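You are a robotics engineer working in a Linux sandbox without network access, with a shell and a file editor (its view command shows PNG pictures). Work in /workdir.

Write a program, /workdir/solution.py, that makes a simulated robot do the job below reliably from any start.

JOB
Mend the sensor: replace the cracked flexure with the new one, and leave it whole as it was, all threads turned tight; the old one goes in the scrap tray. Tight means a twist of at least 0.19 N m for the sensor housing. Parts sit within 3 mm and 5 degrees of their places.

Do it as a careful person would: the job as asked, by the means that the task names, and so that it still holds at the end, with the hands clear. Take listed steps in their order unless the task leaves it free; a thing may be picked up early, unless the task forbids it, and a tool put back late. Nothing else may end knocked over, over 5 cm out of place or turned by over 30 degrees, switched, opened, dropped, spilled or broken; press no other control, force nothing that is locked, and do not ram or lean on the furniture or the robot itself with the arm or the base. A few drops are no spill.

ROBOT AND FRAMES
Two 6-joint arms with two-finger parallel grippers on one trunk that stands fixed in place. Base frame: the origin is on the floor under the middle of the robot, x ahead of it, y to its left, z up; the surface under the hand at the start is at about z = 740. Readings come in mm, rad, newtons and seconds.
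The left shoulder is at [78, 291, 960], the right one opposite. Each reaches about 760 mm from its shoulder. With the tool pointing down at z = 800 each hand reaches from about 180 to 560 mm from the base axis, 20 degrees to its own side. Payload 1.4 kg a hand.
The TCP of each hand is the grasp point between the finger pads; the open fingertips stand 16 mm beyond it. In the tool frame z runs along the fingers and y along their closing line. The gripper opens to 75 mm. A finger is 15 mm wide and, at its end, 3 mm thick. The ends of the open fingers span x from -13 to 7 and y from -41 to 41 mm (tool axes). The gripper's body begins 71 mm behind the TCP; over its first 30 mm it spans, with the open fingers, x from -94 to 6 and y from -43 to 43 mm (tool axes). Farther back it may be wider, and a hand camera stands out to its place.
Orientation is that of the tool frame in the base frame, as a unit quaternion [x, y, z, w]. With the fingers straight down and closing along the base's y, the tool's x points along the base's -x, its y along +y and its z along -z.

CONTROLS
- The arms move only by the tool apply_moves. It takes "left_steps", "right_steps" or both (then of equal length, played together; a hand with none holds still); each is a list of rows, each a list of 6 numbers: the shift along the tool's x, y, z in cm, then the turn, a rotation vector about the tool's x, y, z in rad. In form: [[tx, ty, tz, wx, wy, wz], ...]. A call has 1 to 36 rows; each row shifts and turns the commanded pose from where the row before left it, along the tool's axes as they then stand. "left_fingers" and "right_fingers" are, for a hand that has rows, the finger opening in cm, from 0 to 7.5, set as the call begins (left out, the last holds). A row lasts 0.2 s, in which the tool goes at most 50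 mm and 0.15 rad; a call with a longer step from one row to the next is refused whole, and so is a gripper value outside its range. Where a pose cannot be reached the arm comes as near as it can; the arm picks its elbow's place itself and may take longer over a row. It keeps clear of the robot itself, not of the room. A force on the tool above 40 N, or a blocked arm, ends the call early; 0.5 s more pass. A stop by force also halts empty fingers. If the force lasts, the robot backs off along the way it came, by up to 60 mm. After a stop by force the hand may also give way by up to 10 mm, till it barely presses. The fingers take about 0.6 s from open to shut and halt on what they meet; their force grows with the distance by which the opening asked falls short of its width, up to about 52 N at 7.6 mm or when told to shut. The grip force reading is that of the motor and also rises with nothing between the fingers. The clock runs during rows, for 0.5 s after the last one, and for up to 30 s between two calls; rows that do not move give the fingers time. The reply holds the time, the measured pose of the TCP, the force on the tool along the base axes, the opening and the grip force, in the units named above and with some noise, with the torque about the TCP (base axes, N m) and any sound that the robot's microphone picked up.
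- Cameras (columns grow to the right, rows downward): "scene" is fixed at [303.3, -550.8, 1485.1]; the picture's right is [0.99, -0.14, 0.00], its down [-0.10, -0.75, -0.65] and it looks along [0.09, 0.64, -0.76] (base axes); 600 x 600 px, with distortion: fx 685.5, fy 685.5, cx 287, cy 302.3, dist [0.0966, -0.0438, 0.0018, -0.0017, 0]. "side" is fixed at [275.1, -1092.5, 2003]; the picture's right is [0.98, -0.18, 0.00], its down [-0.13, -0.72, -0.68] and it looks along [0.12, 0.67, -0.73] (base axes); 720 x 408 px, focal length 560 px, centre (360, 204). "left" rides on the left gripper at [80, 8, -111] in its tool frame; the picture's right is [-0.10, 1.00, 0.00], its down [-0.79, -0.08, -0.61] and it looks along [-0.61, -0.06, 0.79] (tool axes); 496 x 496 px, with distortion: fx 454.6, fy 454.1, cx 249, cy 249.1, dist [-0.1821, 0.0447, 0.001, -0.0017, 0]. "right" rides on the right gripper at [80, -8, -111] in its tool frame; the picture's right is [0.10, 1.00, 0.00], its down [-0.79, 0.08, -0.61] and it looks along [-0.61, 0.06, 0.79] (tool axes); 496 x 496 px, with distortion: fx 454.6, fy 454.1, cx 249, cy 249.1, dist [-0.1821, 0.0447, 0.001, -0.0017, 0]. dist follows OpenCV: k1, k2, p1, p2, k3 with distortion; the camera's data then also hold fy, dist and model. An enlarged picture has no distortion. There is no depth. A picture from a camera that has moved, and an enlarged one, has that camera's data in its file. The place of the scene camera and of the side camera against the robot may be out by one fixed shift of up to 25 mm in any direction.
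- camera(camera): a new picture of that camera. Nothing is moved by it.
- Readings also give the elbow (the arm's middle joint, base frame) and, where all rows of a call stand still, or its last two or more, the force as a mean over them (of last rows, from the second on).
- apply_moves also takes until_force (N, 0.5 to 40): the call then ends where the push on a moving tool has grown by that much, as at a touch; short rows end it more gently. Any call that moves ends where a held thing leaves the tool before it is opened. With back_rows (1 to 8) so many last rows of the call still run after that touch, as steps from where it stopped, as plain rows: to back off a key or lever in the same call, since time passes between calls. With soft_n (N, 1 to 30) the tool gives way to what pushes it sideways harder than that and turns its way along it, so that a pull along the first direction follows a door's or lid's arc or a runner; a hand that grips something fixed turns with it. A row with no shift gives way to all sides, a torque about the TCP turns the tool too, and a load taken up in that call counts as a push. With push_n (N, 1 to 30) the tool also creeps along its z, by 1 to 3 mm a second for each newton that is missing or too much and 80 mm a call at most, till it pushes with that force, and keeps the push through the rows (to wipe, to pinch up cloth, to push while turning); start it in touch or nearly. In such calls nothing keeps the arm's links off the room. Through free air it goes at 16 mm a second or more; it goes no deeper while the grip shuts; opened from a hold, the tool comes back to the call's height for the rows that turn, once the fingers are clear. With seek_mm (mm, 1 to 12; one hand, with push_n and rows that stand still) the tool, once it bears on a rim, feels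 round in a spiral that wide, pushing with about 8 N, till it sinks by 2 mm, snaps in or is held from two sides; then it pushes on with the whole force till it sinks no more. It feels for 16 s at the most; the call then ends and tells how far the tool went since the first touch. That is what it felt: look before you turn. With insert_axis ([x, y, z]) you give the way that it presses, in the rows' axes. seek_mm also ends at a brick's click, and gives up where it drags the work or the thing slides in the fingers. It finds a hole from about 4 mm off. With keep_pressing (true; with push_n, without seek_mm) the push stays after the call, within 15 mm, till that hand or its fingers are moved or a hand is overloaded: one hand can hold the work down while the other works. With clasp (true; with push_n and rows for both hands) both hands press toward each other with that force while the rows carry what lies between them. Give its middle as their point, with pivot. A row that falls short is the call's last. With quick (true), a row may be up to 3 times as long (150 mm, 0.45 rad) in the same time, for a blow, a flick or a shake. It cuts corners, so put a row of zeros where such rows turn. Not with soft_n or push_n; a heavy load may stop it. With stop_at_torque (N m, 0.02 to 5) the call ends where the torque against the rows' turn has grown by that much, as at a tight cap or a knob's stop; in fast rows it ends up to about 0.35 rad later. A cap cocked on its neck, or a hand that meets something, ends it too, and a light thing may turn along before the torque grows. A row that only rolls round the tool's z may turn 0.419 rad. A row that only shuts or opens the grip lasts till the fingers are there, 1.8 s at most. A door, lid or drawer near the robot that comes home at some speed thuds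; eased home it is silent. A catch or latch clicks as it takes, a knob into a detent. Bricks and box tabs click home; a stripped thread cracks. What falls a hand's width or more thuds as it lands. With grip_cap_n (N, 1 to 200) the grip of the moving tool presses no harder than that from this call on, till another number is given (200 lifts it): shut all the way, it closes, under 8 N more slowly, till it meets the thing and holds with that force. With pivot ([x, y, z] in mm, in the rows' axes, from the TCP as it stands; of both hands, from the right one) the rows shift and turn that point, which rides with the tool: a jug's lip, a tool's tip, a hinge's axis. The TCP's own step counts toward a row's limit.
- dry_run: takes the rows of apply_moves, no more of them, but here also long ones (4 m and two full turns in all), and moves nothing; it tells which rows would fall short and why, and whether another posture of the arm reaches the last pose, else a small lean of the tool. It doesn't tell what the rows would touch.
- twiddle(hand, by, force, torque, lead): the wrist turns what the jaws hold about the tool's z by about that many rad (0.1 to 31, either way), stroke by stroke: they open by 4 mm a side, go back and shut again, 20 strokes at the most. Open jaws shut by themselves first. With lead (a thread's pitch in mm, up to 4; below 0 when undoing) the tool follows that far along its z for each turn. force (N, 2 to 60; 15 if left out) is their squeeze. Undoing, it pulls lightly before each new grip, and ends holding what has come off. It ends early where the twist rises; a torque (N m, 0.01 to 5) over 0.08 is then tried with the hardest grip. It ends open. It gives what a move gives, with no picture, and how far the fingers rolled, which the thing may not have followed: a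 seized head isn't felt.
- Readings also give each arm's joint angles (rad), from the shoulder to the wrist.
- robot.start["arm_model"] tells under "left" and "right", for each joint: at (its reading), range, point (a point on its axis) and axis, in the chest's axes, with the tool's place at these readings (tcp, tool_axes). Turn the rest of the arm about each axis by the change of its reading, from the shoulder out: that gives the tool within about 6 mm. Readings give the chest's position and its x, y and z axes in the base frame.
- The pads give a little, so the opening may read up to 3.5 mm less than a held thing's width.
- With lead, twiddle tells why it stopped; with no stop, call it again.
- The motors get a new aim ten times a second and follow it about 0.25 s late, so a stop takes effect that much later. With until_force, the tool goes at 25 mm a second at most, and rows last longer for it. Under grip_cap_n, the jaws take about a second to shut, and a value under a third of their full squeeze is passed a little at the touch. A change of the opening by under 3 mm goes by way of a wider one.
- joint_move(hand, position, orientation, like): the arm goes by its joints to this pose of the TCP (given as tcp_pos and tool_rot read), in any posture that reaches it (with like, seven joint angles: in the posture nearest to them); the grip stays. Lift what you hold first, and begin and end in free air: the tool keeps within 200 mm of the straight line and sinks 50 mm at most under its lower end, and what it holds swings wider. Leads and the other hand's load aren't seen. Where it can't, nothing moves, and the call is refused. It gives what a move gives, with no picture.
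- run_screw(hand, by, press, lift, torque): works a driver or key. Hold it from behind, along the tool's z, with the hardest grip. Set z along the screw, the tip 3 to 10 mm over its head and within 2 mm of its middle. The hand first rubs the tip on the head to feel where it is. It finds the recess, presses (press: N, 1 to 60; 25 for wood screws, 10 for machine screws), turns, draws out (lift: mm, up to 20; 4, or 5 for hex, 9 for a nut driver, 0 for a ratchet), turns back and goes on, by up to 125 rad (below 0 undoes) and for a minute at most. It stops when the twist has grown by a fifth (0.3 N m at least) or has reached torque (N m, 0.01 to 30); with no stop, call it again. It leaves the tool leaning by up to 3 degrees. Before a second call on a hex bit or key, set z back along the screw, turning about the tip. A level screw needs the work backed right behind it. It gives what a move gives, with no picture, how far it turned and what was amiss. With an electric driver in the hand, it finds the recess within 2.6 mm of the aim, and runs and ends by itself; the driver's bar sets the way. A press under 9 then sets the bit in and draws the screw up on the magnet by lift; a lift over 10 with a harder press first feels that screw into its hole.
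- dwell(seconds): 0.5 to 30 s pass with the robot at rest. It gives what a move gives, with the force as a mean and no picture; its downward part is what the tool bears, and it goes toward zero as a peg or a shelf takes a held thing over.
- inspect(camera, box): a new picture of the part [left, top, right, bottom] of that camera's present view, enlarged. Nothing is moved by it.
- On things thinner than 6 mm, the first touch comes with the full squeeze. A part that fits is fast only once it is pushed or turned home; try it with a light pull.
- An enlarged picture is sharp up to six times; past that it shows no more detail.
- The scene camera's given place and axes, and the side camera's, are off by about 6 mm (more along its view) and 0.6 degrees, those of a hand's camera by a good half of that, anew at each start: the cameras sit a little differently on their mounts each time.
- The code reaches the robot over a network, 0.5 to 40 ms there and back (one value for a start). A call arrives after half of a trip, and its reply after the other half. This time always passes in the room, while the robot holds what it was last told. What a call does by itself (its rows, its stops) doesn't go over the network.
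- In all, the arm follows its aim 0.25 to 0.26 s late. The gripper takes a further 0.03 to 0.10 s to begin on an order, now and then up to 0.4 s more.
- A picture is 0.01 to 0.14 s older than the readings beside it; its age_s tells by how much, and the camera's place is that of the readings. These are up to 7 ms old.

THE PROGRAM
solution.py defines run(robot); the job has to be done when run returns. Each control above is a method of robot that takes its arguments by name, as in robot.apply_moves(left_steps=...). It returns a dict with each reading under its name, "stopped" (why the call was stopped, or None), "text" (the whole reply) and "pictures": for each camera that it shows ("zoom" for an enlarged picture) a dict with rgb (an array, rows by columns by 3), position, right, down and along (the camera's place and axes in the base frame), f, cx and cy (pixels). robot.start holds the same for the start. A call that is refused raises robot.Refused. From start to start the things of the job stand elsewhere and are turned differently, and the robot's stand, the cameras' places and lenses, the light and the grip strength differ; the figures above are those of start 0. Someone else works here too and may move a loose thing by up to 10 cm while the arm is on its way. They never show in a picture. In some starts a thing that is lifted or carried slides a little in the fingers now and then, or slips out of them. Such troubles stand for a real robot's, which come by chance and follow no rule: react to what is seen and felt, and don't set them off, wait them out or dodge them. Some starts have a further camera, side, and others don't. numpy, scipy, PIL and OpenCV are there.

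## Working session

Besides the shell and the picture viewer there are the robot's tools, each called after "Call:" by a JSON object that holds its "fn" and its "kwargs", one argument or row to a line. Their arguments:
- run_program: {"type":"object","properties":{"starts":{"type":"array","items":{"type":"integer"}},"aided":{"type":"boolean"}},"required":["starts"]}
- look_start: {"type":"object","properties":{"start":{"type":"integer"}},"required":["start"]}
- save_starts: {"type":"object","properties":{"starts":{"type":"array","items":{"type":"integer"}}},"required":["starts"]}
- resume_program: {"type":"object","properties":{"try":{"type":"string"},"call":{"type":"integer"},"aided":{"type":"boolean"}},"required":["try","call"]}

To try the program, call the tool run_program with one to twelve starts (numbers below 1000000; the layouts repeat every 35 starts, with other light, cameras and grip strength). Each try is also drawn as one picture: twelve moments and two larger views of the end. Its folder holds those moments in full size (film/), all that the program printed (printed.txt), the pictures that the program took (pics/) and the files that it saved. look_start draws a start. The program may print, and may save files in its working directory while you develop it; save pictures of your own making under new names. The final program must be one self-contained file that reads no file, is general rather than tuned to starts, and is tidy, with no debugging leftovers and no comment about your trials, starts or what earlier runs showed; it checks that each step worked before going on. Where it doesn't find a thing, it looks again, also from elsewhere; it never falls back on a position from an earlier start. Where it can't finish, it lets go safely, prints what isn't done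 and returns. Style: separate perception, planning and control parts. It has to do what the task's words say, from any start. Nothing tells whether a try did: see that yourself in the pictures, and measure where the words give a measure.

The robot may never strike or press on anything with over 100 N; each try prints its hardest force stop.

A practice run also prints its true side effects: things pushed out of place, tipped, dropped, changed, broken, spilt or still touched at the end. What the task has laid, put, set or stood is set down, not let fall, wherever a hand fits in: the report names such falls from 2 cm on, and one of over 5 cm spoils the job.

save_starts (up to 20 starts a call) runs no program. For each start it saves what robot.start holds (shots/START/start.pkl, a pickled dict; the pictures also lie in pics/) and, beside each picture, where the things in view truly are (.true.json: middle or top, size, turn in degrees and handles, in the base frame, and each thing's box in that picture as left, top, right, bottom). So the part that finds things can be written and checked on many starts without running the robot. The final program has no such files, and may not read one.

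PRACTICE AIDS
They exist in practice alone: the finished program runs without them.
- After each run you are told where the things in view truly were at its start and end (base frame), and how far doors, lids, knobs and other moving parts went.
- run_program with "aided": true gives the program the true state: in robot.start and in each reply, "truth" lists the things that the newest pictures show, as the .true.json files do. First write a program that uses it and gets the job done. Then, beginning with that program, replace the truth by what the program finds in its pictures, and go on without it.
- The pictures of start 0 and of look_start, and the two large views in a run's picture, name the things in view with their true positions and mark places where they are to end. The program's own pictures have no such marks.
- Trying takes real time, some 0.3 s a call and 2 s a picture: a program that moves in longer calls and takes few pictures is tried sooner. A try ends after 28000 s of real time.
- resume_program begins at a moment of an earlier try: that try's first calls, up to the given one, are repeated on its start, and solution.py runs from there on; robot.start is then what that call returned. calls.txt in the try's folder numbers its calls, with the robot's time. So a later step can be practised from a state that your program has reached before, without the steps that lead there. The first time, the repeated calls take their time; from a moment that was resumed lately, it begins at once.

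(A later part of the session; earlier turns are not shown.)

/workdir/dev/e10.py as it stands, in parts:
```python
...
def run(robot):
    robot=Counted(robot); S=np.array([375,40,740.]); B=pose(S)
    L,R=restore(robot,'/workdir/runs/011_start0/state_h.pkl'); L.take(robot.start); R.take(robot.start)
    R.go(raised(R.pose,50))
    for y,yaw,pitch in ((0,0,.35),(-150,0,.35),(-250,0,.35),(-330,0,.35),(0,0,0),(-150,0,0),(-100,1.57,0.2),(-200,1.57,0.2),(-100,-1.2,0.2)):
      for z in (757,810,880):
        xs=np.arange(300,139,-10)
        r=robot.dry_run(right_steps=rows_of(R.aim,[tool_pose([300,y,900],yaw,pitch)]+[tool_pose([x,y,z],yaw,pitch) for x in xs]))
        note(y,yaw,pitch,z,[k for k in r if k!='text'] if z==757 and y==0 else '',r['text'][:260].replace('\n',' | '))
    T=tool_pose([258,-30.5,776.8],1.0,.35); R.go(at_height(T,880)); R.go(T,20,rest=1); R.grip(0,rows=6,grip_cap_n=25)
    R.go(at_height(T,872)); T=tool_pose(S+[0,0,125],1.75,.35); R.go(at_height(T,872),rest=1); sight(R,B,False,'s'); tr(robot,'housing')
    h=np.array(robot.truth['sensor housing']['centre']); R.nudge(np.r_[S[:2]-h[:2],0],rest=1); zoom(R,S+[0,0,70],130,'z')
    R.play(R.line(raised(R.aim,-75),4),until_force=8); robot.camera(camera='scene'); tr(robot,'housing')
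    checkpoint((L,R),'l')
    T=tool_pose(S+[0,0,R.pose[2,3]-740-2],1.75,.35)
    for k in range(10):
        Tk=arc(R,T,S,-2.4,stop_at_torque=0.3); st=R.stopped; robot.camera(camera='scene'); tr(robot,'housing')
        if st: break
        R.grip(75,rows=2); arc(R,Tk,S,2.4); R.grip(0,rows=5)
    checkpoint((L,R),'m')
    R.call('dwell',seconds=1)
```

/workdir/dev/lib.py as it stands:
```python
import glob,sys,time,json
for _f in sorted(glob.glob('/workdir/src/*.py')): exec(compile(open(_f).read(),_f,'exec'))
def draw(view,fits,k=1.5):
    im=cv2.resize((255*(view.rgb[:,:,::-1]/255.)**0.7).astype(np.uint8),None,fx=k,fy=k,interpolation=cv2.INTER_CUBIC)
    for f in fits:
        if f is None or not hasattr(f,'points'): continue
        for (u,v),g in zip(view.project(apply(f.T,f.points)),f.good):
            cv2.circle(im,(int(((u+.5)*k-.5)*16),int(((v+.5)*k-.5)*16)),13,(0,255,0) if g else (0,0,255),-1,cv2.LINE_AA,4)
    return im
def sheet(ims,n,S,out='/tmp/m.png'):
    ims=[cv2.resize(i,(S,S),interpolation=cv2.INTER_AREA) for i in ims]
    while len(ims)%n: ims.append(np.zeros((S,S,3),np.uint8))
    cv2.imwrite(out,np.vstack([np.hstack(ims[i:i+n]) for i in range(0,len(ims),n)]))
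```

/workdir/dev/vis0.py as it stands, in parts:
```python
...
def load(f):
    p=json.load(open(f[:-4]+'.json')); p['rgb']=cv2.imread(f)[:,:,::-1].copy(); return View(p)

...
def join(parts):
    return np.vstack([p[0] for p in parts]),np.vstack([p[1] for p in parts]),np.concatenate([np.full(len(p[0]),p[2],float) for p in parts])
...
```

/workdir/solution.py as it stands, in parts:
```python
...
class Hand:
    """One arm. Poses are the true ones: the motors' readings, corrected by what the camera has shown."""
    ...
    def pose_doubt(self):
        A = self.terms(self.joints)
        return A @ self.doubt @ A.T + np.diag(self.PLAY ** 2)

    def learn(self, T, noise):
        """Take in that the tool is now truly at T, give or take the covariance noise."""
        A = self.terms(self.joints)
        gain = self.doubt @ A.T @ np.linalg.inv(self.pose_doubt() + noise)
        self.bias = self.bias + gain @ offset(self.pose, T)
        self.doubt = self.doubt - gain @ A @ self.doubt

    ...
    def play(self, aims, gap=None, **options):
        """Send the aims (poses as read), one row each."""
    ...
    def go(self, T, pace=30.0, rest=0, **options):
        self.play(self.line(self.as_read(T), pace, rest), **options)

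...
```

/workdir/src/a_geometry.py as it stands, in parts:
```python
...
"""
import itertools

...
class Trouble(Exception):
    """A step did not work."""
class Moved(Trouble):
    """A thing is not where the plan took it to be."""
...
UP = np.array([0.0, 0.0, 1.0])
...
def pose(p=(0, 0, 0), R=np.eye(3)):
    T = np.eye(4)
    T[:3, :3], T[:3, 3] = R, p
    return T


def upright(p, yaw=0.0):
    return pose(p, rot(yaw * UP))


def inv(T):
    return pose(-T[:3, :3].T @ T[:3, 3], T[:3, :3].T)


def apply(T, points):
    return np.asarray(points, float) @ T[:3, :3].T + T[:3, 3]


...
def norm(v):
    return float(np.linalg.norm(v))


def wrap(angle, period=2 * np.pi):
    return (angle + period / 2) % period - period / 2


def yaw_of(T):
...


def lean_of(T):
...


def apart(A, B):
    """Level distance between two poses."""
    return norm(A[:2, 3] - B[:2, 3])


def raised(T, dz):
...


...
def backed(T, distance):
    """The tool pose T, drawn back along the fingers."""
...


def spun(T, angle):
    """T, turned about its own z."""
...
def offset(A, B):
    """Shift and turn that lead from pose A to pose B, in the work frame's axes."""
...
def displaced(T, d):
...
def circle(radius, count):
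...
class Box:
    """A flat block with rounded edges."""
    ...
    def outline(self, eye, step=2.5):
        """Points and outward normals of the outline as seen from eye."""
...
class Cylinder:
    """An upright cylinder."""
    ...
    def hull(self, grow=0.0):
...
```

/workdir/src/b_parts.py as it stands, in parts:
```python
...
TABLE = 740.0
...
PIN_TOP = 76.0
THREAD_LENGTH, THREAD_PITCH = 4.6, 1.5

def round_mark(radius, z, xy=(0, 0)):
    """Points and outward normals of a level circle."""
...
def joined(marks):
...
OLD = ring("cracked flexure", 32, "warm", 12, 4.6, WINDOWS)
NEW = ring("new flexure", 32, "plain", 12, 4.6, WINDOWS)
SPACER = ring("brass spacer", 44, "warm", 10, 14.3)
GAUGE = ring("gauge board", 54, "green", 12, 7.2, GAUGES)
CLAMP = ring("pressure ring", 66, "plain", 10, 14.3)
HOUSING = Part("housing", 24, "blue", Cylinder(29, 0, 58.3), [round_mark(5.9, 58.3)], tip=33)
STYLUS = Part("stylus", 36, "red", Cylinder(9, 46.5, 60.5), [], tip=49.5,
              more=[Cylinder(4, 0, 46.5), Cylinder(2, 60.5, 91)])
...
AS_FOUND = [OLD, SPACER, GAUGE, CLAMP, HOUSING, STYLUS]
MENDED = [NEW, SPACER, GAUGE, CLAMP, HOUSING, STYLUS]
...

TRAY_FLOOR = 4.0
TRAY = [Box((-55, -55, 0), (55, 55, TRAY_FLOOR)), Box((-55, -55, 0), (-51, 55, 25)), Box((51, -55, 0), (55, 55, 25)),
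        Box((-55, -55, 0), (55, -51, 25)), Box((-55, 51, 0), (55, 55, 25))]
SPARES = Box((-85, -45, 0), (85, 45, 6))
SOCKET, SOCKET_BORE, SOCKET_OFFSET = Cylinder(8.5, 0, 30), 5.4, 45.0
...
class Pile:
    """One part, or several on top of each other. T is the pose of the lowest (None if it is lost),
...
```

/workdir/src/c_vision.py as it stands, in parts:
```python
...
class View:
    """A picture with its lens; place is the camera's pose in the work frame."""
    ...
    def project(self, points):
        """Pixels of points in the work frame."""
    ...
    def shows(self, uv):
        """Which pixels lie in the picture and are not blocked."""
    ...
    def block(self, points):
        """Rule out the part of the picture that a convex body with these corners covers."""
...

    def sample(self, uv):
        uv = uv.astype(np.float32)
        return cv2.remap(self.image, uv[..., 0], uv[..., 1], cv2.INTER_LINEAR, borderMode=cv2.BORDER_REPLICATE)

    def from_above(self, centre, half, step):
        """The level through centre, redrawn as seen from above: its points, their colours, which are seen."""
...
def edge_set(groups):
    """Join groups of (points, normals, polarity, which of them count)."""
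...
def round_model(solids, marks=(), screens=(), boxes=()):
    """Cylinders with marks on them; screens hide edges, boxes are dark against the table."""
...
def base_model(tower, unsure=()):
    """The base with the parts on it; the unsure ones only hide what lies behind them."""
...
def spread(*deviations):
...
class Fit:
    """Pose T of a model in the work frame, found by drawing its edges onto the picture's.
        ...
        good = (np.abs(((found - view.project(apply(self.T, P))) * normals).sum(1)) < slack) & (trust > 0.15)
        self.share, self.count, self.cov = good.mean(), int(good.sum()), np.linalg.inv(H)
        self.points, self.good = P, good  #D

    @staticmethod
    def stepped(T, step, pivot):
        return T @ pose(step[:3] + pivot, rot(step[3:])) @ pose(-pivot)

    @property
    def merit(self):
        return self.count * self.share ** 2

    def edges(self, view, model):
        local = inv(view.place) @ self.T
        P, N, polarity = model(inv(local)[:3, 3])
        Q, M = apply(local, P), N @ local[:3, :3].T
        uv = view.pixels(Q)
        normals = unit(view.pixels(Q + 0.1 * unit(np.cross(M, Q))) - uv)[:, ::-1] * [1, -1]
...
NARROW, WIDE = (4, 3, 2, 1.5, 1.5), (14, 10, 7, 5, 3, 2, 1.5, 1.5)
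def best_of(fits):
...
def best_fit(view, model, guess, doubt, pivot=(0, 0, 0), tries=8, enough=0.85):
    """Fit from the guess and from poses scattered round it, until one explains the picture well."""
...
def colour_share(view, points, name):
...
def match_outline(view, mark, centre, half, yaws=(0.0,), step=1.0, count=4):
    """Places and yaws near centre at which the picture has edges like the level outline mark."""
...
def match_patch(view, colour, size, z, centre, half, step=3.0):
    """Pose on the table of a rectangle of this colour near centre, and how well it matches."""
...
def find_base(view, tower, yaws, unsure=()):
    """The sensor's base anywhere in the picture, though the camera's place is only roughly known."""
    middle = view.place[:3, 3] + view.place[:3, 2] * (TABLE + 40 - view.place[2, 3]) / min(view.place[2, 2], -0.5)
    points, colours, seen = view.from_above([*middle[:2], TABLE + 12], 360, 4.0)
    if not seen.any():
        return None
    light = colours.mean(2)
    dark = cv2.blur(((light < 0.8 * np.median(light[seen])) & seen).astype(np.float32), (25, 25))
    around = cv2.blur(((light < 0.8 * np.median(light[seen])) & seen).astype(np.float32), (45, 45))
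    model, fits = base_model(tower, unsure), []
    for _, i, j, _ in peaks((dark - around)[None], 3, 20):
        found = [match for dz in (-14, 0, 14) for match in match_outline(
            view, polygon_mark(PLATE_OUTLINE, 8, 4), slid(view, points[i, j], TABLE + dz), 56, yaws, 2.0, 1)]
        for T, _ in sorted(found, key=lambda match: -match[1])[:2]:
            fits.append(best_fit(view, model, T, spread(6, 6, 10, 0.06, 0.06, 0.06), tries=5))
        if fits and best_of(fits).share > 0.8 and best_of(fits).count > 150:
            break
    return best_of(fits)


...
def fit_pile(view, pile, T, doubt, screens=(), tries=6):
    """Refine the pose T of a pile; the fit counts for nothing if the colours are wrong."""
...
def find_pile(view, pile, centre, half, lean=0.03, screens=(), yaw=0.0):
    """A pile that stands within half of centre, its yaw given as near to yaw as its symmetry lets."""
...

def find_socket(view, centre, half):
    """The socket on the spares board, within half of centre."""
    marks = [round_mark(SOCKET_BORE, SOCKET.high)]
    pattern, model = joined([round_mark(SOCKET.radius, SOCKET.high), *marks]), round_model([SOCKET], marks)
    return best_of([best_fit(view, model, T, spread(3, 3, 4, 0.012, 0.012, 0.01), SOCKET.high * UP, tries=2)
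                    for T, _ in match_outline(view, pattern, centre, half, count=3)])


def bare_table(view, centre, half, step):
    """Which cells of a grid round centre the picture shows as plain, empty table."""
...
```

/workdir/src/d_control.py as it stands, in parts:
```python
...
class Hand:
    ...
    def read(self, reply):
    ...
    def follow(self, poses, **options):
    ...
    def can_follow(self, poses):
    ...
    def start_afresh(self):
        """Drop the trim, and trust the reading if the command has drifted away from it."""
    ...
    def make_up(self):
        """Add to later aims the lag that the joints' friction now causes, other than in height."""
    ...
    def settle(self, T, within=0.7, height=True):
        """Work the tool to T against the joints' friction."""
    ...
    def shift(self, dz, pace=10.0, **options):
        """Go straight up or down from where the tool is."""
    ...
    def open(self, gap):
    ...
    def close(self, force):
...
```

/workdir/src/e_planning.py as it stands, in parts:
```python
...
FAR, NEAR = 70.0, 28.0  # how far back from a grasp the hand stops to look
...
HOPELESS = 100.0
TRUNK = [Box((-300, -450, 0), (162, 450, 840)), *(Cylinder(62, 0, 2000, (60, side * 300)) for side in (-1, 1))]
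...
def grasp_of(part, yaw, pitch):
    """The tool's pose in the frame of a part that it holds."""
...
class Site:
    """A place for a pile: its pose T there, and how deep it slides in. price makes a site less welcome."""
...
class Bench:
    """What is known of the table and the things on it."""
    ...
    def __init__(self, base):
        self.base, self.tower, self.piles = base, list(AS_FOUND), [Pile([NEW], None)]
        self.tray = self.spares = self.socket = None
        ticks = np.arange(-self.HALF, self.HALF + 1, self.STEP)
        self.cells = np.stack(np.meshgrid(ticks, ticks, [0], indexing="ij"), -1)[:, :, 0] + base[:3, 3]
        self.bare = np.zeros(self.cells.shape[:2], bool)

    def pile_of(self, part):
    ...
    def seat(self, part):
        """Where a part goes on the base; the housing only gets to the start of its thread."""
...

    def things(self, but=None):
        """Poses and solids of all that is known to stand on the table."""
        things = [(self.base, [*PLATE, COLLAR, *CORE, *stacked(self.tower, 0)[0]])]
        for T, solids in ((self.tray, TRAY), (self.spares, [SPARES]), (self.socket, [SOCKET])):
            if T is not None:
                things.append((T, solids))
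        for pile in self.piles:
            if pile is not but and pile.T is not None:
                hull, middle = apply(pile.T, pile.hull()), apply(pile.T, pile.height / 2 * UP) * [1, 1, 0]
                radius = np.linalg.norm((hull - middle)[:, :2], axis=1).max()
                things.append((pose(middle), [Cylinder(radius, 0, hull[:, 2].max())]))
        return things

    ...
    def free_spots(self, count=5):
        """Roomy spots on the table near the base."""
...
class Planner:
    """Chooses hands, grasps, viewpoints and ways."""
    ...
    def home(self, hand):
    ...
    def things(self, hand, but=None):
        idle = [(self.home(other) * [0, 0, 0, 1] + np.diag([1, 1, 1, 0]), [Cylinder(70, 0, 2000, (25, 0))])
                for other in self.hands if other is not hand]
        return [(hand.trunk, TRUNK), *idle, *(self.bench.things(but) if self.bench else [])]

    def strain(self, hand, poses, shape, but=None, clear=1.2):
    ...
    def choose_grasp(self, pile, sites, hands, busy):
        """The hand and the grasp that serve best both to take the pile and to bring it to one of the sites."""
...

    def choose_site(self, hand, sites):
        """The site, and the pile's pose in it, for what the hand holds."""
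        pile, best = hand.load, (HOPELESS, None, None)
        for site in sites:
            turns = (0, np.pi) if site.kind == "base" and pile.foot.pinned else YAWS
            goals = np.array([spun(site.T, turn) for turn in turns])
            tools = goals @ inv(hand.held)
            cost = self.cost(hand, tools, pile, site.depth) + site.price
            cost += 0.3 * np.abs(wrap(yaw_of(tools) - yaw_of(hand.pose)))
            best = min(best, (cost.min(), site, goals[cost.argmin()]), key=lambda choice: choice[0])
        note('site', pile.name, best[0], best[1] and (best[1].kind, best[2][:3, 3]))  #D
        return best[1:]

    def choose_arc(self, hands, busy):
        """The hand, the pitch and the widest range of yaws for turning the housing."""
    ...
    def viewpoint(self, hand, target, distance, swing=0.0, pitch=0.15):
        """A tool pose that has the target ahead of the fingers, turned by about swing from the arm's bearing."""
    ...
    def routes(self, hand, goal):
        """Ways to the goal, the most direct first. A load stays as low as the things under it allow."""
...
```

```bash
cd /workdir && python - <<'E'
s=open('src/e_planning.py').read()
s=s.replace('''        idle = [(self.home(other) * [0, 0, 0, 1] + np.diag([1, 1, 1, 0]), [Cylinder(70, 0, 2000, (25, 0))])
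                for other in self.hands if other is not hand]
        return [(hand.trunk, TRUNK), *idle, *(self.bench.things(but) if self.bench else [])]
''','''        idle = [Cylinder(70, 0, 2000, self.home(other)[:2, 3] + [25, 0]) for other in self.hands if other is not hand]
        return [(hand.trunk, TRUNK + idle), *(self.bench.things(but) if self.bench else [])]
''')
s=s.replace('''        """The site, and the pile's pose in it, for what the hand holds."""''','''        """The site for what the hand holds, and by how much the pile is to be turned in it."""''')
s=s.replace('''            goals = np.array([spun(site.T, turn) for turn in turns])
            tools = goals @ inv(hand.held)
''','''            tools = np.array([spun(site.T, turn) for turn in turns]) @ inv(hand.held)
''')
s=s.replace("(cost.min(), site, goals[cost.argmin()])","(cost.min(), site, turns[cost.argmin()])").replace("(best[1].kind, best[2][:3, 3]))","(best[1].kind, best[1].T[:3, 3], best[2]))")
s=s.replace('''        self.tray = self.spares = self.socket = None
''','''        self.tray = self.spares = self.socket = None
        self.unscrewed, self.tight = 0.0, True  # the housing: its turn from the tight seat, and whether that was felt
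''')
s=s.replace('''    def things(self, but=None):
        """Poses''','''    def site(self, kind):
        if kind == "tray":
            return Site(kind, raised(self.tray, TRAY_FLOOR), TRAY_WALL - TRAY_FLOOR)
        return Site(kind, self.socket, SOCKET.high)

    def things(self, but=None):
        """Poses''')
open('src/e_planning.py','w').write(s)
s=open('src/b_parts.py').read()
a=s.index('TRAY_FLOOR = 4.0'); b=s.index('SPARES = ')
s=s[:a]+'''TRAY_FLOOR, TRAY_WALL = 4.0, 25.0
TRAY = [Box((-55, -55, 0), (55, 55, TRAY_FLOOR)),
        Box((-55, -55, 0), (-51, 55, TRAY_WALL)), Box((51, -55, 0), (55, 55, TRAY_WALL)),
        Box((-55, -55, 0), (55, -51, TRAY_WALL)), Box((-55, 51, 0), (55, 55, TRAY_WALL))]
'''+s[b:]
s=s.replace("THREAD_LENGTH, THREAD_PITCH = 4.6, 1.5","THREAD_LENGTH, LEAD = 4.6, 1.5 / (2 * np.pi)  # LEAD: the housing's rise for each rad")
open('src/b_parts.py','w').write(s)
s=open('src/c_vision.py').read()
s=s.replace('''    def sample(self, uv):''','''    def without(self, bodies):
        """The same view with these bodies blocked too, as far as they lie ahead of the camera."""
        view = copy.copy(self)
        view.blocked = self.blocked.copy()
        for points in bodies:
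            if apply(inv(self.place), points)[:, 2].min() > 20:
                view.block(points)
        return view

    def aim_at(self, z):
        """The point at height z in the middle of the picture's upper half."""
        way = self.place[:3, :3] @ [0, -0.15, 1]
        return self.place[:3, 3] + way * (z - self.place[2, 3]) / min(way[2], -0.5)

    def sample(self, uv):''')
s=s.replace('''    middle = view.place[:3, 3] + view.place[:3, 2] * (TABLE + 40 - view.place[2, 3]) / min(view.place[2, 2], -0.5)
    points, colours, seen = view.from_above([*middle[:2], TABLE + 12], 360, 4.0)
''','''    points, colours, seen = view.from_above([*view.aim_at(TABLE)[:2], TABLE + 12], 380, 4.0)
''')
s=s.replace('''def find_socket(view, centre, half):
    """The socket on the spares board, within half of centre."""
    marks = [round_mark(SOCKET_BORE, SOCKET.high)]
    pattern, model = joined([round_mark(SOCKET.radius, SOCKET.high), *marks]), round_model([SOCKET], marks)
    return best_of([best_fit(view, model, T, spread(3, 3, 4, 0.012, 0.012, 0.01), SOCKET.high * UP, tries=2)
                    for T, _ in match_outline(view, pattern, centre, half, count=3)])
''','''def find_socket(view, centre, half, screens=()):
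    """The socket on the spares board, within half of centre."""
    marks = [round_mark(SOCKET_BORE, SOCKET.high)]
    pattern, model = joined([round_mark(SOCKET.radius, SOCKET.high), *marks]), round_model([SOCKET], marks, screens)
    guesses = [pose(centre), *(T for T, _ in match_outline(view, pattern, centre, half, count=3))]
    return best_of([best_fit(view, model, T, spread(3, 3, 3, 0.008, 0.008, 0.01), SOCKET.high * UP, tries=2)
                    for T in guesses])


def fit_tray(view, T):
    """Refine the tray's pose by its outline against the table."""
    box = Box((-55, -55, 0), (55, 55, TRAY_WALL), 1.0)

    def model(eye):
        P, N = box.outline(eye)
        return edge_set([(P, N, 0, np.abs(P[:, :2]).min(1) < 44)])
    fit = best_fit(view, model, T, spread(5, 5, 3, 0.015, 0.015, 0.08), tries=5)
    if not colour_share(view, apply(fit.T, circle(42, 40) + TRAY_FLOOR * UP), "red") > 0.6:
        fit.share = 0.0
    return fit
''')
s=s.replace('''    @property
    def merit(self):''','''    def holds(self, share, count):
        return self.share >= share and self.count >= count

    @property
    def merit(self):''')
open('src/c_vision.py','w').write(s)
s=open('src/a_geometry.py').read()
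s=s.replace("import itertools","import copy\nimport itertools")
open('src/a_geometry.py','w').write(s)
E
cat > src/f_scout.py <<'E'


# ================================================================= moving and looking

class Worker:
    """Moves one hand at a time about the bench and keeps the bench up to date with what it sees."""

    def __init__(self, robot):
        self.robot, self.hands = robot, [Hand(robot, side) for side in ("left", "right")]
        self.planner, self.bench = Planner(self.hands), None
        self.busy, self.clues = None, {}

    def travel(self, hand, goal, gap=None, then=()):
        """Bring the hand to goal, provided that it could go on through the poses then."""
        hand.start_afresh()
        for way in self.planner.routes(hand, goal)[:3]:
            if hand.can_follow([*way, *then]):
                hand.follow(way, gap=gap)
                return
        self.planner.failed.append((hand.side, goal))
        raise Moved(f"the {hand.side} hand has no way to where it should go")

    def rest(self, hand):
        if apart(hand.pose, self.planner.home(hand)) > 40 or hand.pose[2, 3] < 950:
            self.travel(hand, self.planner.home(hand))

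    def use(self, hand):
        """Make room for this hand, and let it learn its errors if it is new to the work."""
        for other in self.hands:
            if other is not hand:
                self.rest(other)
        self.busy = hand
        for swing, pitch in ((0.0, 0.3), (0.9, 0.1), (-0.9, 0.1), (0.4, 0.0), (-0.4, 0.4)):
            if self.bench and hand.sightings < 4:
                self.look_from(hand, self.bench.base[:3, 3] + 25 * UP, 270, swing, pitch)

    # ---- one picture

    def sight(self, hand, unsure=(), picture=None):
        """A picture, with the hand's pose and its hold on its load brought up to date from it."""
        view, fits = hand.look(picture), []
        if hand.load:
            fits.append(self.measure_hold(hand, view))  #D
            self.measure_hold(hand, view)  #F
            show(view, 'held', *fits)  #D
            view = view.without([apply(hand.pose @ hand.held, solid.hull(1.5)) for solid in hand.load.solids])
        self.register(hand, view.without(self.hulls()), unsure)
        view.place = hand.pose @ hand.mount
        if hand.sightings:
            self.bench.bare |= bare_table(view, self.bench.base[:3, 3], Bench.HALF, Bench.STEP)
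        return view

    def hulls(self, but=None):
        return [apply(pile.T, solid.hull(2)) for pile in self.bench.piles if pile.T is not None and pile is not but
                for solid in pile.solids]

    def register(self, hand, view, unsure):
        """Correct the hand's pose by the base, if that is in view."""
        base, tool, model = self.bench.base, hand.pose, base_model(self.bench.tower, unsure)
        if view.shows(view.project(apply(base, model(apply(inv(base), view.place[:3, 3]))[0]))).sum() < 60:
            show(view, 'nobase')  #D
            return
        axes = np.kron(np.eye(2), base[:3, :3])
        doubt = 4 * axes.T @ hand.pose_doubt() @ axes
        fit = best_fit(view, model, base, doubt, apply(inv(base), tool[:3, 3]), enough=0.72)
        if hand.sightings < 3 and not fit.holds(0.7, 130):
            fit = find_base(view, self.bench.tower, yaw_of(base) + np.array([-0.12, 0, 0.12]), unsure)
            if not (fit and fit.holds(0.65, 120)):
                show(view, 'basemiss', fit)  #D
                return
            fit = Fit(view, model, fit.T, doubt, NARROW, apply(inv(fit.T), tool[:3, 3]))
        note('  base', fit.share, fit.count); show(view, 'base', fit)  #D
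        if fit.holds(0.58, 50):
            hand.learn(base @ inv(fit.T) @ tool, 9 * axes @ fit.cov @ axes.T)

    def measure_hold(self, hand, view):
        pile, guess = hand.load, hand.pose @ hand.held
        axes = np.kron(np.eye(2), hand.held[:3, :3])
        doubt = axes.T @ spread(1.5, 0.7, 1.5, 0.015, 0.03, 0.04) @ axes
        fit = fit_pile(view, pile, guess, doubt, tries=3)
        if fit.share < 0.7:
            fit = best_of([fit, fit_pile(view, pile, guess, 16 * doubt, tries=12)])
        note('  hold', pile.name, fit.share, fit.count, offset(hand.held, inv(hand.pose) @ fit.T) * DEG)  #D
        if not fit.holds(0.5, 40):
            show(view, 'holdmiss', fit); keep(view, 'holdmiss', guess=guess, parts=[p.name for p in pile.parts])  #D
            raise Trouble(f"the {pile.name} is not seen in the fingers")
        hand.held = inv(hand.pose) @ fit.T
        return fit  #D

    def observe(self, view, pile, reach=0.0):
        """Bring the pile's pose up to date; it may have been moved by up to reach. Tells whether it was seen."""
        view, guess = view.without(self.hulls(pile)), pile.T
        screens = [SOCKET] if pile.foot is STYLUS and pile.depth else []
        fit = fit_pile(view, pile, guess, spread(3, 3, 2.5, 0.02, 0.02, 0.08), screens, 3)
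        if pile.foot in (OLD, NEW) and not pile.depth:
            fit = best_of([fit, fit_pile(view, pile, spun(fit.T, np.pi / 2), spread(1, 1, 1, 0.02, 0.02, 0.03), tries=0)])
        if fit.share < 0.72:
            fit = best_of([fit, fit_pile(view, pile, guess, spread(5, 5, 5, 0.12, 0.12, 0.15), screens, 12)])
        if reach and not fit.holds(0.6, 40):
            fit = find_pile(view, pile, np.r_[guess[:2, 3], TABLE + 2], reach, 0.1, yaw=yaw_of(guess)) or fit
        note('  observe', pile.name, fit.share, fit.count, offset(guess, fit.T) * DEG, truth_of(self.robot, pile, fit.T))  #D
        show(view, 'observe', fit)  #D
        if fit.holds(0.6, 40):
            pile.T = fit.T
        else: keep(view, 'obsmiss', guess=guess, parts=[p.name for p in pile.parts])  #D
        return fit.holds(0.6, 40)

    def observe_site(self, view, kind):
        """Bring the pose of the tray or the socket up to date. Tells whether it was seen."""
        bench = self.bench
        fit = fit_tray(view, bench.tray) if kind == "tray" else find_socket(view, bench.socket[:3, 3], 14)
        note('  site', kind, fit.share, fit.count, offset(getattr(bench, kind), fit.T) * DEG); show(view, kind, fit)  #D
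        if fit.holds(0.6, 35):
            setattr(bench, kind, upright(fit.T[:3, 3], yaw_of(fit.T)))
        return fit.holds(0.6, 35)

    # ---- searching

    def find_sensor(self):
        """Pin the work frame to the sensor's base."""
        def base_in(hand, picture=None):
            view = hand.look(picture)
            fit = find_base(view, AS_FOUND, np.arange(24) * np.pi / 24)
            note('find base', hand.side, fit and (fit.share, fit.count, fit.T[:3, 3])); show(view, 'find', fit)  #D
            return [np.r_[fit.T[:2, 3], wrap(yaw_of(fit.T), np.pi)]] if fit and fit.holds(0.65, 120) else []

        pictures = [(hand, self.robot.start["pictures"][hand.side]) for hand in self.hands]
        found = [place for hand, picture in pictures for place in base_in(hand, picture)]
        for y, x, hand in itertools.product((40, 180, -100), (400, 500, 300), self.hands):
            if found:
                break
            self.use(hand)
            if self.reach_viewpoint(hand, np.array([x, y, TABLE]), 370):
                found, pictures = base_in(hand), []
        if not found:
            raise Trouble("the sensor was not found")
        x, y, _ = np.mean(found, 0)
        yaw = found[0][2] + np.mean([wrap(place[2] - found[0][2], np.pi) for place in found])
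        self.bench = self.planner.bench = Bench(upright([x, y, TABLE], yaw))
        for hand, picture in pictures:
            self.gather(hand, self.sight(hand, picture=picture))

    def reach_viewpoint(self, hand, target, distance, swing=0.0, pitch=0.15):
        goal, cost = self.planner.viewpoint(hand, target, distance, swing, pitch)
        note('viewpoint', hand.side, target, cost, goal[:3, 3])  #D
        try:
            if cost < HOPELESS:
                self.travel(hand, goal, None if hand.load else 75)
        except Moved:
            return False
        return cost < HOPELESS

    def look_from(self, hand, target, distance, swing=0.0, pitch=0.15):
        """Look at a place and note clues to all that is missing."""
        if self.reach_viewpoint(hand, target, distance, swing, pitch):
            view = self.sight(hand)
            self.gather(hand, view)
            return view

    def look_at(self, target, distance, swing=0.0, pitch=0.15):
        """The same with the hand that is best placed for it; a hand that holds something stays in use."""
        hands = [hand for hand in self.hands if hand.load] or self.hands
        hand = min(hands, key=lambda h: self.planner.viewpoint(h, target, distance, swing, pitch)[1] + 3 * (h is not self.busy))
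        self.use(hand)
        return self.look_from(hand, target, distance, swing, pitch)

    def missing(self):
        return [*(pile for pile in self.bench.piles if pile.T is None),
                *(kind for kind in ("tray", "socket") if getattr(self.bench, kind) is None)]

    def gather(self, hand, view):
        """Note where missing things seem to be."""
        if not hand.sightings:
            return
        middle, tower = view.aim_at(TABLE), apply(self.bench.base, Cylinder(30, 12, 82).hull())
        for thing in self.missing():
            if thing == "tray":
                T, score = match_patch(view, "red", (55, 55), TABLE + 12, middle, 260)
            elif thing == "socket":
                T, score = match_patch(view, "green", SPARES.high[:2], TABLE + SPARES.top, middle, 260)
            else:
                fit = find_pile(view.without([tower, *self.hulls()]), thing, middle + 2 * UP, 260, 0.1)
                T, score = (fit.T, fit.share - 0.15) if fit and fit.count > 30 else (None, 0)
                show(view, 'clue', fit)  #D
            note('  clue', getattr(thing, 'name', thing), score, None if T is None else T[:3, 3])  #D
            if score > 0.25:
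                self.clues.setdefault(thing, []).append((score, T))

    def confirm(self, thing, T, swing):
        """Take a closer look at a clue."""
        bench, is_pile = self.bench, isinstance(thing, Pile)
        view = self.look_at(T[:3, 3], 210 if is_pile else 270, swing)
        if view is None:
            return
        if is_pile:
            thing.T = T
            if not self.observe(view, thing, 40):
                thing.T = None
        elif thing == "tray":
            bench.tray = match_patch(view, "red", (55, 55), TABLE + 12, T[:3, 3], 70)[0]
            if not self.observe_site(view, "tray"):
                bench.tray = None
        else:
            board, score = match_patch(view, "green", SPARES.high[:2], TABLE + SPARES.top, T[:3, 3], 70)
            view = view.without(self.hulls())
            fit = best_of([find_socket(view, apply(board, [side * SOCKET_OFFSET, 0, SPARES.top]), 18) for side in (-1, 1)])
            note('  board', score, board[:3, 3], 'socket', fit.share, fit.count, fit.T[:3, 3]); show(view, 'socket', fit)  #D
            if score > 0.4 and fit.holds(0.55, 30):
                bench.spares, bench.socket = board, pose(fit.T[:3, 3])

    def follow_clues(self, swing, least):
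        for thing in self.missing():
            for _ in range(3):
                clues = sorted(self.clues.pop(thing, []), key=lambda clue: -clue[0])
                if thing not in self.missing() or not clues or clues[0][0] < least:
                    self.clues[thing] = clues if thing in self.missing() else []
                    break
                self.confirm(thing, clues[0][1], swing)
                self.clues[thing] = [clue for clue in self.clues.get(thing, []) + clues if apart(clue[1], clues[0][1]) > 30]

    def search(self, first=()):
        """Look round, at the places first before all others, until nothing is missing."""
        around = [(-130, 0), (-90, -190), (-90, 190), (70, -170), (70, 170), (110, 0), (-190, -230), (-190, 230)]
        places = [*first, *(self.bench.base[:3, 3] + [x, y, 0] for x, y in around)]
        for swing, distance in ((0.0, 340), (0.8, 280), (-0.8, 280)):
            for place in places:
                self.follow_clues(swing, 0.42)
                if not self.missing():
                    return
                self.look_at(np.r_[max(place[0], 230), place[1], TABLE], distance, swing)
            self.follow_clues(swing, 0.0)
        if self.missing():
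            raise Trouble("not found: " + ", ".join(getattr(thing, "name", thing) for thing in self.missing()))
E
cat > src/g_job.py <<'E'


# ======================================================================== handling

GRIP, TURNING_GRIP, HARD_GRIP = 25, 28, 45  # N
TIGHT = 0.33  # N m as read: the twist asked for, the joints' friction and a reserve
NUDGES = [(0, 0), (0, 0), (1.6, 0), (-1.6, 0), (0, 1.6), (0, -1.6)]


class Fitter(Worker):
    """Takes, carries, sets down and screws the sensor's parts."""

    def grip(self, hand, pile, force):
        hand.close(force)
        if abs(hand.gap - pile.width + 0.8) > 2.5:
            gap = hand.gap
            hand.open(pile.opening)
            raise Trouble(f"the fingers shut to {gap:.0f} mm, not on the {pile.name}")

    def approach(self, hand, pile, grasp, unsure=()):
        """Bring the open fingers round a pile, looking at it on the way."""
        planned, fitted = pile.T, pile not in self.bench.piles
        self.travel(hand, backed(planned @ grasp, FAR), pile.opening, [planned @ grasp])
        for back in (NEAR, 0.0, None):
            view = self.sight(hand, unsure)
            if not fitted and not self.observe(view, pile, 130 if back else 0):
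                if back is not None:
                    self.lose(pile)
                    raise Moved(f"the {pile.name} is not where it was")
            change = offset(planned, pile.T)
            if norm(change[:3]) > 15 or norm(change[3:]) > 0.2:
                raise Moved(f"the {pile.name} lies otherwise than was thought")
            if back is not None:
                hand.make_up()
                if hand.go(backed(pile.T @ grasp, back), 10 if back else 5, until_force=12):
                    hand.go(backed(hand.pose, 20))
                    raise Trouble(f"the fingers met something on the way to the {pile.name}")
        hand.settle(pile.T @ grasp, 1.0)
        note('at grasp', offset(pile.T @ grasp, hand.pose) * DEG)  #D

    def lose(self, pile):
        self.last_seen, pile.T, pile.depth = pile.T[:3, 3], None, 0.0

    def lift(self, hand, pile):
        """Take the gripped pile out of what it sits in."""
        bench = self.bench
        hand.load, hand.held = pile, inv(hand.pose) @ pile.T
        bench.tower = [part for part in bench.tower if part not in pile.parts]
        bench.piles = [other for other in bench.piles if other is not pile]
        top = hand.pose[2, 3] + pile.depth + 17
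        for _ in range(4):
            if not hand.shift(top - hand.pose[2, 3], 5, until_force=15):
                return
            hand.aim = displaced(hand.aim, offset(hand.aim, hand.reading) * [1, 1, 0, 0, 0, 0])
        raise Trouble(f"the {pile.name} does not come free")

    def fetch(self, hand, pile, grasp):
        self.use(hand)
        self.approach(hand, pile, grasp)
        self.grip(hand, pile, GRIP)
        self.lift(hand, pile)
        hand.held = centred(hand.held, pile)

    def lower(self, hand, tool, beyond):
        """Go down towards the pose tool until the load bears. Returns how high over it that was."""
        for _ in range(4):
            before = hand.pose[2, 3]
            touched = hand.go(raised(tool, -beyond), 3, until_force=8)
            height = hand.pose[2, 3] - tool[2, 3]
            if not touched or height < 2.5 or before - hand.pose[2, 3] < 2:
                break
        note('lowered', height, offset(tool, hand.pose) * DEG)  #D
        return height

    def bring(self, hand, site, turn):
        """Carry the load to its site and lower it until it rests there."""
        pile, snug, planned = hand.load, site.kind in ("base", "socket"), site.T

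        def tool(height, nudge=(0, 0)):
            return pose([*nudge, height]) @ spun(site.T, turn) @ inv(hand.held)

        def look():
            view = self.sight(hand)
            if site.kind in ("tray", "socket"):
                if not self.observe_site(view, site.kind):
                    self.last_seen = site.T[:3, 3]
                    setattr(self.bench, site.kind, None)
                    raise Moved(f"the {site.kind} is not where it was")
                site.T = self.bench.site(site.kind).T
                if apart(site.T, planned) > 20:
                    raise Moved(f"the {site.kind} lies otherwise than was thought")
            hand.make_up()

        self.travel(hand, backed(tool(site.depth + 12), 18), then=[tool(site.depth + 5), tool(0)])
        look()
        for nudge in NUDGES if snug else NUDGES[:1]:
            hand.go(tool(site.depth + 12, nudge), 8)
            if snug:
                look()
                hand.go(tool(site.depth + 4, nudge), 4)
                hand.settle(tool(site.depth + 4, nudge), height=False)
                if self.robot.truth: self.robot.camera(camera='scene'); note('over site', truth_of(self.robot, pile, hand.pose @ hand.held), offset(tool(site.depth + 4, nudge), hand.pose) * DEG)  #D
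            height = self.lower(hand, tool(0, nudge), 7 if snug else 12)
            if height < (3.5 if snug else 7):
                return
            hand.shift(site.depth + 20 - height, 5)
        self.planner.failed.append((hand.side, tool(0)))
        raise Trouble(f"the {pile.name} does not go down into its place")

    def release(self, hand, depth):
        """Open the fingers where the load now rests."""
        pile, hand.load = hand.load, None
        pile.T, pile.depth = hand.pose @ hand.held, depth
        self.bench.piles.append(pile)
        hand.open(pile.opening)

    def put(self, hand, site, turn):
        """Set the load down in its site, and see that it stays there."""
        pile = hand.load
        self.bring(hand, site, turn)
        self.release(hand, site.depth)
        hand.go(backed(hand.pose, 45))
        if not self.observe(self.sight(hand), pile):
            self.lose(pile)
            raise Trouble(f"the {pile.name} is not seen where it was put")

    # ---- the housing's thread

    def turner(self, hand, pitch, yaw):
        """The tool's pose round the housing, as far as that is now unscrewed."""
        height = HOUSING.seat + np.clip(self.bench.unscrewed * LEAD, 0, THREAD_LENGTH)
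        return pose(self.bench.base[:3, 3] + height * UP) @ grasp_of(HOUSING, yaw, pitch)

    def swing(self, hand, pitch, yaw, push=0.0, held=True, **options):
        """Turn the tool round the housing to this yaw. Tells whether the twist asked for stopped it."""
        bench = self.bench
        start = yaw + wrap(yaw_of(hand.pose) - yaw) if abs(wrap(yaw_of(hand.pose) - yaw)) < 1 else self.unwound(hand)
        turns = np.linspace(0, yaw - start, int(abs(yaw - start) / 0.135) + 2)[1:]
        hand.trim = np.zeros(6)
        stopped = hand.follow([raised(self.turner(hand, pitch, start + turn), held * turn * LEAD - push) for turn in turns],
                              **options)
        if held:
            bench.unscrewed += (self.unwound(hand) if stopped else yaw) - start
        return stopped

    def unwound(self, hand):
        bearing = hand.chain.bearing(self.bench.base[:3, 3])
        return bearing + wrap(yaw_of(hand.pose) - bearing)

    def regrip(self, hand, pitch, yaw, force, look=True):
        """Let go of the housing, turn the open fingers back to this yaw and take it again."""
        hand.open(75)
        self.swing(hand, pitch, yaw, held=False)
        if look:
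            self.sight(hand, [HOUSING])
        hand.settle(self.turner(hand, pitch, yaw), 1.5)
        self.grip(hand, Pile([HOUSING], None), force)

    def reach_housing(self, hand, pitch, start, end):
        """Bring the open fingers round the housing, having seen the base from both ends of the stroke."""
        self.use(hand)
        for yaw in (end, (start + end) / 2):
            self.travel(hand, backed(self.turner(hand, pitch, yaw), FAR - 15), 75)
            self.sight(hand, [HOUSING] * (not self.bench.tight))
        grasp = grasp_of(HOUSING, start, pitch)
        pile = Pile([HOUSING], self.turner(hand, pitch, start) @ inv(grasp))
        self.approach(hand, pile, grasp, [HOUSING] * (not self.bench.tight))
        return pile

    def unscrew(self):
        """Turn the housing to the left until a light pull frees it, then lift it off."""
        bench, full = self.bench, THREAD_LENGTH / LEAD
        hand, pitch, low, high = self.planner.choose_arc(self.hands, self.busy)
        pile = self.reach_housing(hand, pitch, low, high)
        self.grip(hand, pile, HARD_GRIP if bench.tight else TURNING_GRIP)
        bench.tight = False
        for stroke in range(24):
            nearly = bench.unscrewed + high - low > full - 2
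            self.swing(hand, pitch, high, -2.5 * nearly, **({"stop_at_torque": 0.3} if nearly else {}))
            note('stroke', bench.unscrewed, hand.twist, truth_of(self.robot, pile, None, True))  #D
            if nearly:
                start = hand.pose[2, 3]
                hand.shift(13, 3, until_force=12)
                note('pull', hand.pose[2, 3] - start)  #D
                if hand.pose[2, 3] - start > 6:
                    pile.T = hand.pose @ inv(grasp_of(HOUSING, yaw_of(hand.pose), pitch))
                    pile.depth = TABLE + PIN_TOP - pile.T[2, 3]
                    return self.lift(hand, pile)
                hand.go(self.turner(hand, pitch, self.unwound(hand)))
            if bench.unscrewed > full + 12:
                break
            self.regrip(hand, pitch, low, TURNING_GRIP, stroke < 2)
        hand.open(75)
        raise Trouble("the housing does not come off its thread")

    def start_thread(self, hand):
        """Set the held housing on its thread, with the wrist wound back for the first stroke."""
        bench, site = self.bench, self.bench.seat(HOUSING)
        _, pitch, low, high = self.planner.choose_arc([hand], hand)
        turn = self.planner.choose_site(hand, [site], (low + high) / 2)[1]
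        if turn is None:
            raise Trouble("the housing cannot be brought to the base as it is held")
        self.bring(hand, site, turn)
        self.release(hand, site.depth)
        bench.tower.append(bench.piles.pop().foot)
        bench.unscrewed, bench.tight = THREAD_LENGTH / LEAD, False

    def screw(self):
        """Turn the housing to the right until it seats, then on until the twist shows it tight."""
        bench = self.bench
        hand, pitch, low, high = self.planner.choose_arc(self.hands, self.busy)
        pile = self.reach_housing(hand, pitch, high, low)
        self.grip(hand, pile, TURNING_GRIP)
        for stroke in range(24):
            stopped = self.swing(hand, pitch, low, 2.0 * (stroke < 2), stop_at_torque=0.22)
            note('stroke', bench.unscrewed, hand.twist, stopped, truth_of(self.robot, pile, None, True))  #D
            if stopped and self.tighten(hand, pitch, low, high):
                hand.open(75)
                bench.unscrewed, bench.tight = 0.0, True
                return
            if bench.unscrewed < -12:
                break
            self.regrip(hand, pitch, high, TURNING_GRIP, stroke < 2)
        hand.open(75)
        raise Trouble("the housing does not get tight")

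    def tighten(self, hand, pitch, low, high):
        """Turn on against the resistance that was met. Tells whether the twist stays high enough."""
        if self.unwound(hand) < low + 0.7:
            self.regrip(hand, pitch, (low + high) / 2, TURNING_GRIP, False)
        twists = []
        for _ in range(3):
            self.swing(hand, pitch, self.unwound(hand) - 0.22)
            twists.append(hand.twist)
        note('tighten', twists, truth_of(self.robot, Pile([HOUSING], None), None, True))  #D
        return min(twists[1:]) > TIGHT


def centred(held, pile):
    """The pose of a pile in the tool's frame, with its middle drawn onto the fingers' middle."""
    return pose([0, -apply(held, (pile.foot.tip + 5) * UP)[1], 0]) @ held


# ============================================================================= job

class Job(Fitter):
    """Works from the state of the bench towards the mended sensor, one checked step at a time."""

    def sites_for(self, pile):
        bench = self.bench
        if pile.foot is OLD:
            return [bench.site("tray")]
        if OLD not in bench.tower and pile.foot is MENDED[len(bench.tower)]:
            return [bench.seat(pile.foot)]
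        return [bench.site("socket")] if pile.foot is STYLUS else []

    def spots(self):
        """Free spots on the table; the hand looks round for more while there are none."""
        for x, y in ((-120, 90), (-120, -90), (90, -90), (90, 90)):
            spots = self.bench.free_spots()
            if spots and spots[0].price < 3.5:
                break
            self.look_at(self.bench.base[:3, 3] + [x, y, 0], 300)
        return self.bench.free_spots()

    def take(self, pile):
        sites = self.sites_for(pile)
        hand, grasp = self.planner.choose_grasp(pile, sites, self.hands, self.busy) if sites else (None, None)
        if hand is None:
            hand, grasp = self.planner.choose_grasp(pile, self.spots(), self.hands, self.busy)
        if hand is None:
            raise Trouble(f"no hand can take the {pile.name}")
        self.fetch(hand, pile, grasp)

    def place(self, hand):
        """Bring the load to where it belongs or, failing that, to a free spot on the table."""
        bench, pile = self.bench, hand.load
        site, turn = self.planner.choose_site(hand, self.sites_for(pile))
        if site is None:
            site, turn = self.planner.choose_site(hand, self.spots())
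        if site is None:
            raise Trouble(f"there is no room for the {pile.name}")
        if site.kind == "base" and pile.foot is HOUSING:
            return self.start_thread(hand)
        self.put(hand, site, turn)
        if site.kind == "base":
            miss = offset(site.T, pile.T)
            note('seated', pile.name, miss * DEG)  #D
            if norm(miss[:2]) > 3 or abs(miss[2]) > 2.2 or lean_of(pile.T) > 0.07:
                raise Trouble(f"the {pile.name} does not sit right")
            bench.piles.remove(pile)
            bench.tower += pile.parts

    def take_off_top(self):
        top = self.bench.tower[-1]
        if top is HOUSING:
            self.spots()
            return self.unscrew()
        parts = [top] if top in (STYLUS, OLD) else self.bench.tower[1:]
        site = self.bench.seat(parts[0])
        self.take(Pile(parts, site.T, site.depth))

    def scrapped(self):
        pile, tray = self.bench.pile_of(OLD), self.bench.tray
        if pile is None or pile.T is None or tray is None:
            return False
        return np.abs(apply(inv(tray), pile.T[:3, 3])[:2]).max() < 32 and pile.T[2, 3] < TABLE + TRAY_FLOOR + 8

    def step(self):
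        """Do what comes next. Tells whether anything was left to do."""
        bench, holder = self.bench, next((hand for hand in self.hands if hand.load), None)
        if self.missing():
            self.search([self.last_seen] if self.last_seen is not None else [])
        elif holder:
            self.place(holder)
        elif OLD in bench.tower:
            self.take_off_top()
        elif not self.scrapped():
            self.take(bench.pile_of(OLD))
        elif HOUSING in bench.tower and not bench.tight:
            self.screw()
        elif bench.tower != MENDED:
            self.take(bench.pile_of(MENDED[len(bench.tower)]))
        else:
            return False
        return True

    def recover(self):
        """After a failed step: see whether each load is still in the fingers."""
        for hand in self.hands:
            if hand.load:
                hand.play([hand.aim] * 2)
                if hand.gap < hand.load.width - 6:
                    pile, hand.load = hand.load, None
                    pile.T = hand.pose @ hand.held
                    self.bench.piles.append(pile)
                    self.lose(pile)
                    snapshot(self.robot, 'lost')  #D

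    def work(self):
        if not self.bench:  #D
            self.find_sensor()  #D
        self.find_sensor()  #F
        troubles = 0
        for _ in range(80):
            try:
                note('=== STEP', [p.name for p in self.bench.tower], [(p.name, None if p.T is None else p.T[:3, 3].round(1)) for p in self.bench.piles], [h.load and h.load.name for h in self.hands]); checkpoint(self, CALLS[0])  #D
                if not self.step():
                    return
            except Trouble as trouble:
                print(f"Trying again: {trouble}.")
                note('!!! TROUBLE', trouble)  #D
                troubles += 1
                if troubles > MAX_TROUBLES:
                    raise
                self.recover()
        raise Trouble("too many steps")

    def withdraw(self):
        for hand in self.hands:
            try:
                self.rest(hand)
            except Trouble as trouble:
                print(f"The {hand.side} hand stays where it is: {trouble}.")


MAX_TROUBLES = 4


def run(robot):
    robot = Counted(robot)  #D
    job = Job(robot) if not RESUME else resumed(robot)  #D
    job = Job(robot)  #F
    try:
        job.work()
        print("The sensor is mended and the cracked flexure lies in the scrap tray.")
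    except Trouble as trouble:
        print(f"Not done: {trouble}.")
    job.withdraw()
    note('END')  #D
E
python - <<'E'
s=open('/workdir/src/f_scout.py').read()
s=s.replace("self.busy, self.clues = None, {}","self.busy, self.clues, self.last_seen = None, {}, None")
open('/workdir/src/f_scout.py','w').write(s)
s=open('/workdir/src/e_planning.py').read()
s=s.replace('''    def choose_site(self, hand, sites):''','''    def choose_site(self, hand, sites, yaw=None):''').replace("wrap(yaw_of(tools) - yaw_of(hand.pose)))","wrap(yaw_of(tools) - (yaw_of(hand.pose) if yaw is None else yaw)))")
open('/workdir/src/e_planning.py','w').write(s)
E
cat > src/z_debug.py <<'E'


import pickle, os, time
np.set_printoptions(precision=2, suppress=True, linewidth=200)
CALLS = [0]; CLOCK = [0]; DEG = np.array([1, 1, 1, 57.3, 57.3, 57.3]); RESUME = None; T0 = time.time(); SHOWN = [0]
def note(*a):
    with open('log.txt', 'a') as f: f.write(f'[{CALLS[0]} {CLOCK[0]:.0f}s {time.time() - T0:.0f}] ' + ' '.join(f'{x:.2f}' if isinstance(x, (float, np.floating)) else str(x) for x in a).replace('np.float64', '').replace('array', '') + '\n')
def trace(h, aims, options):
    r = h.reply
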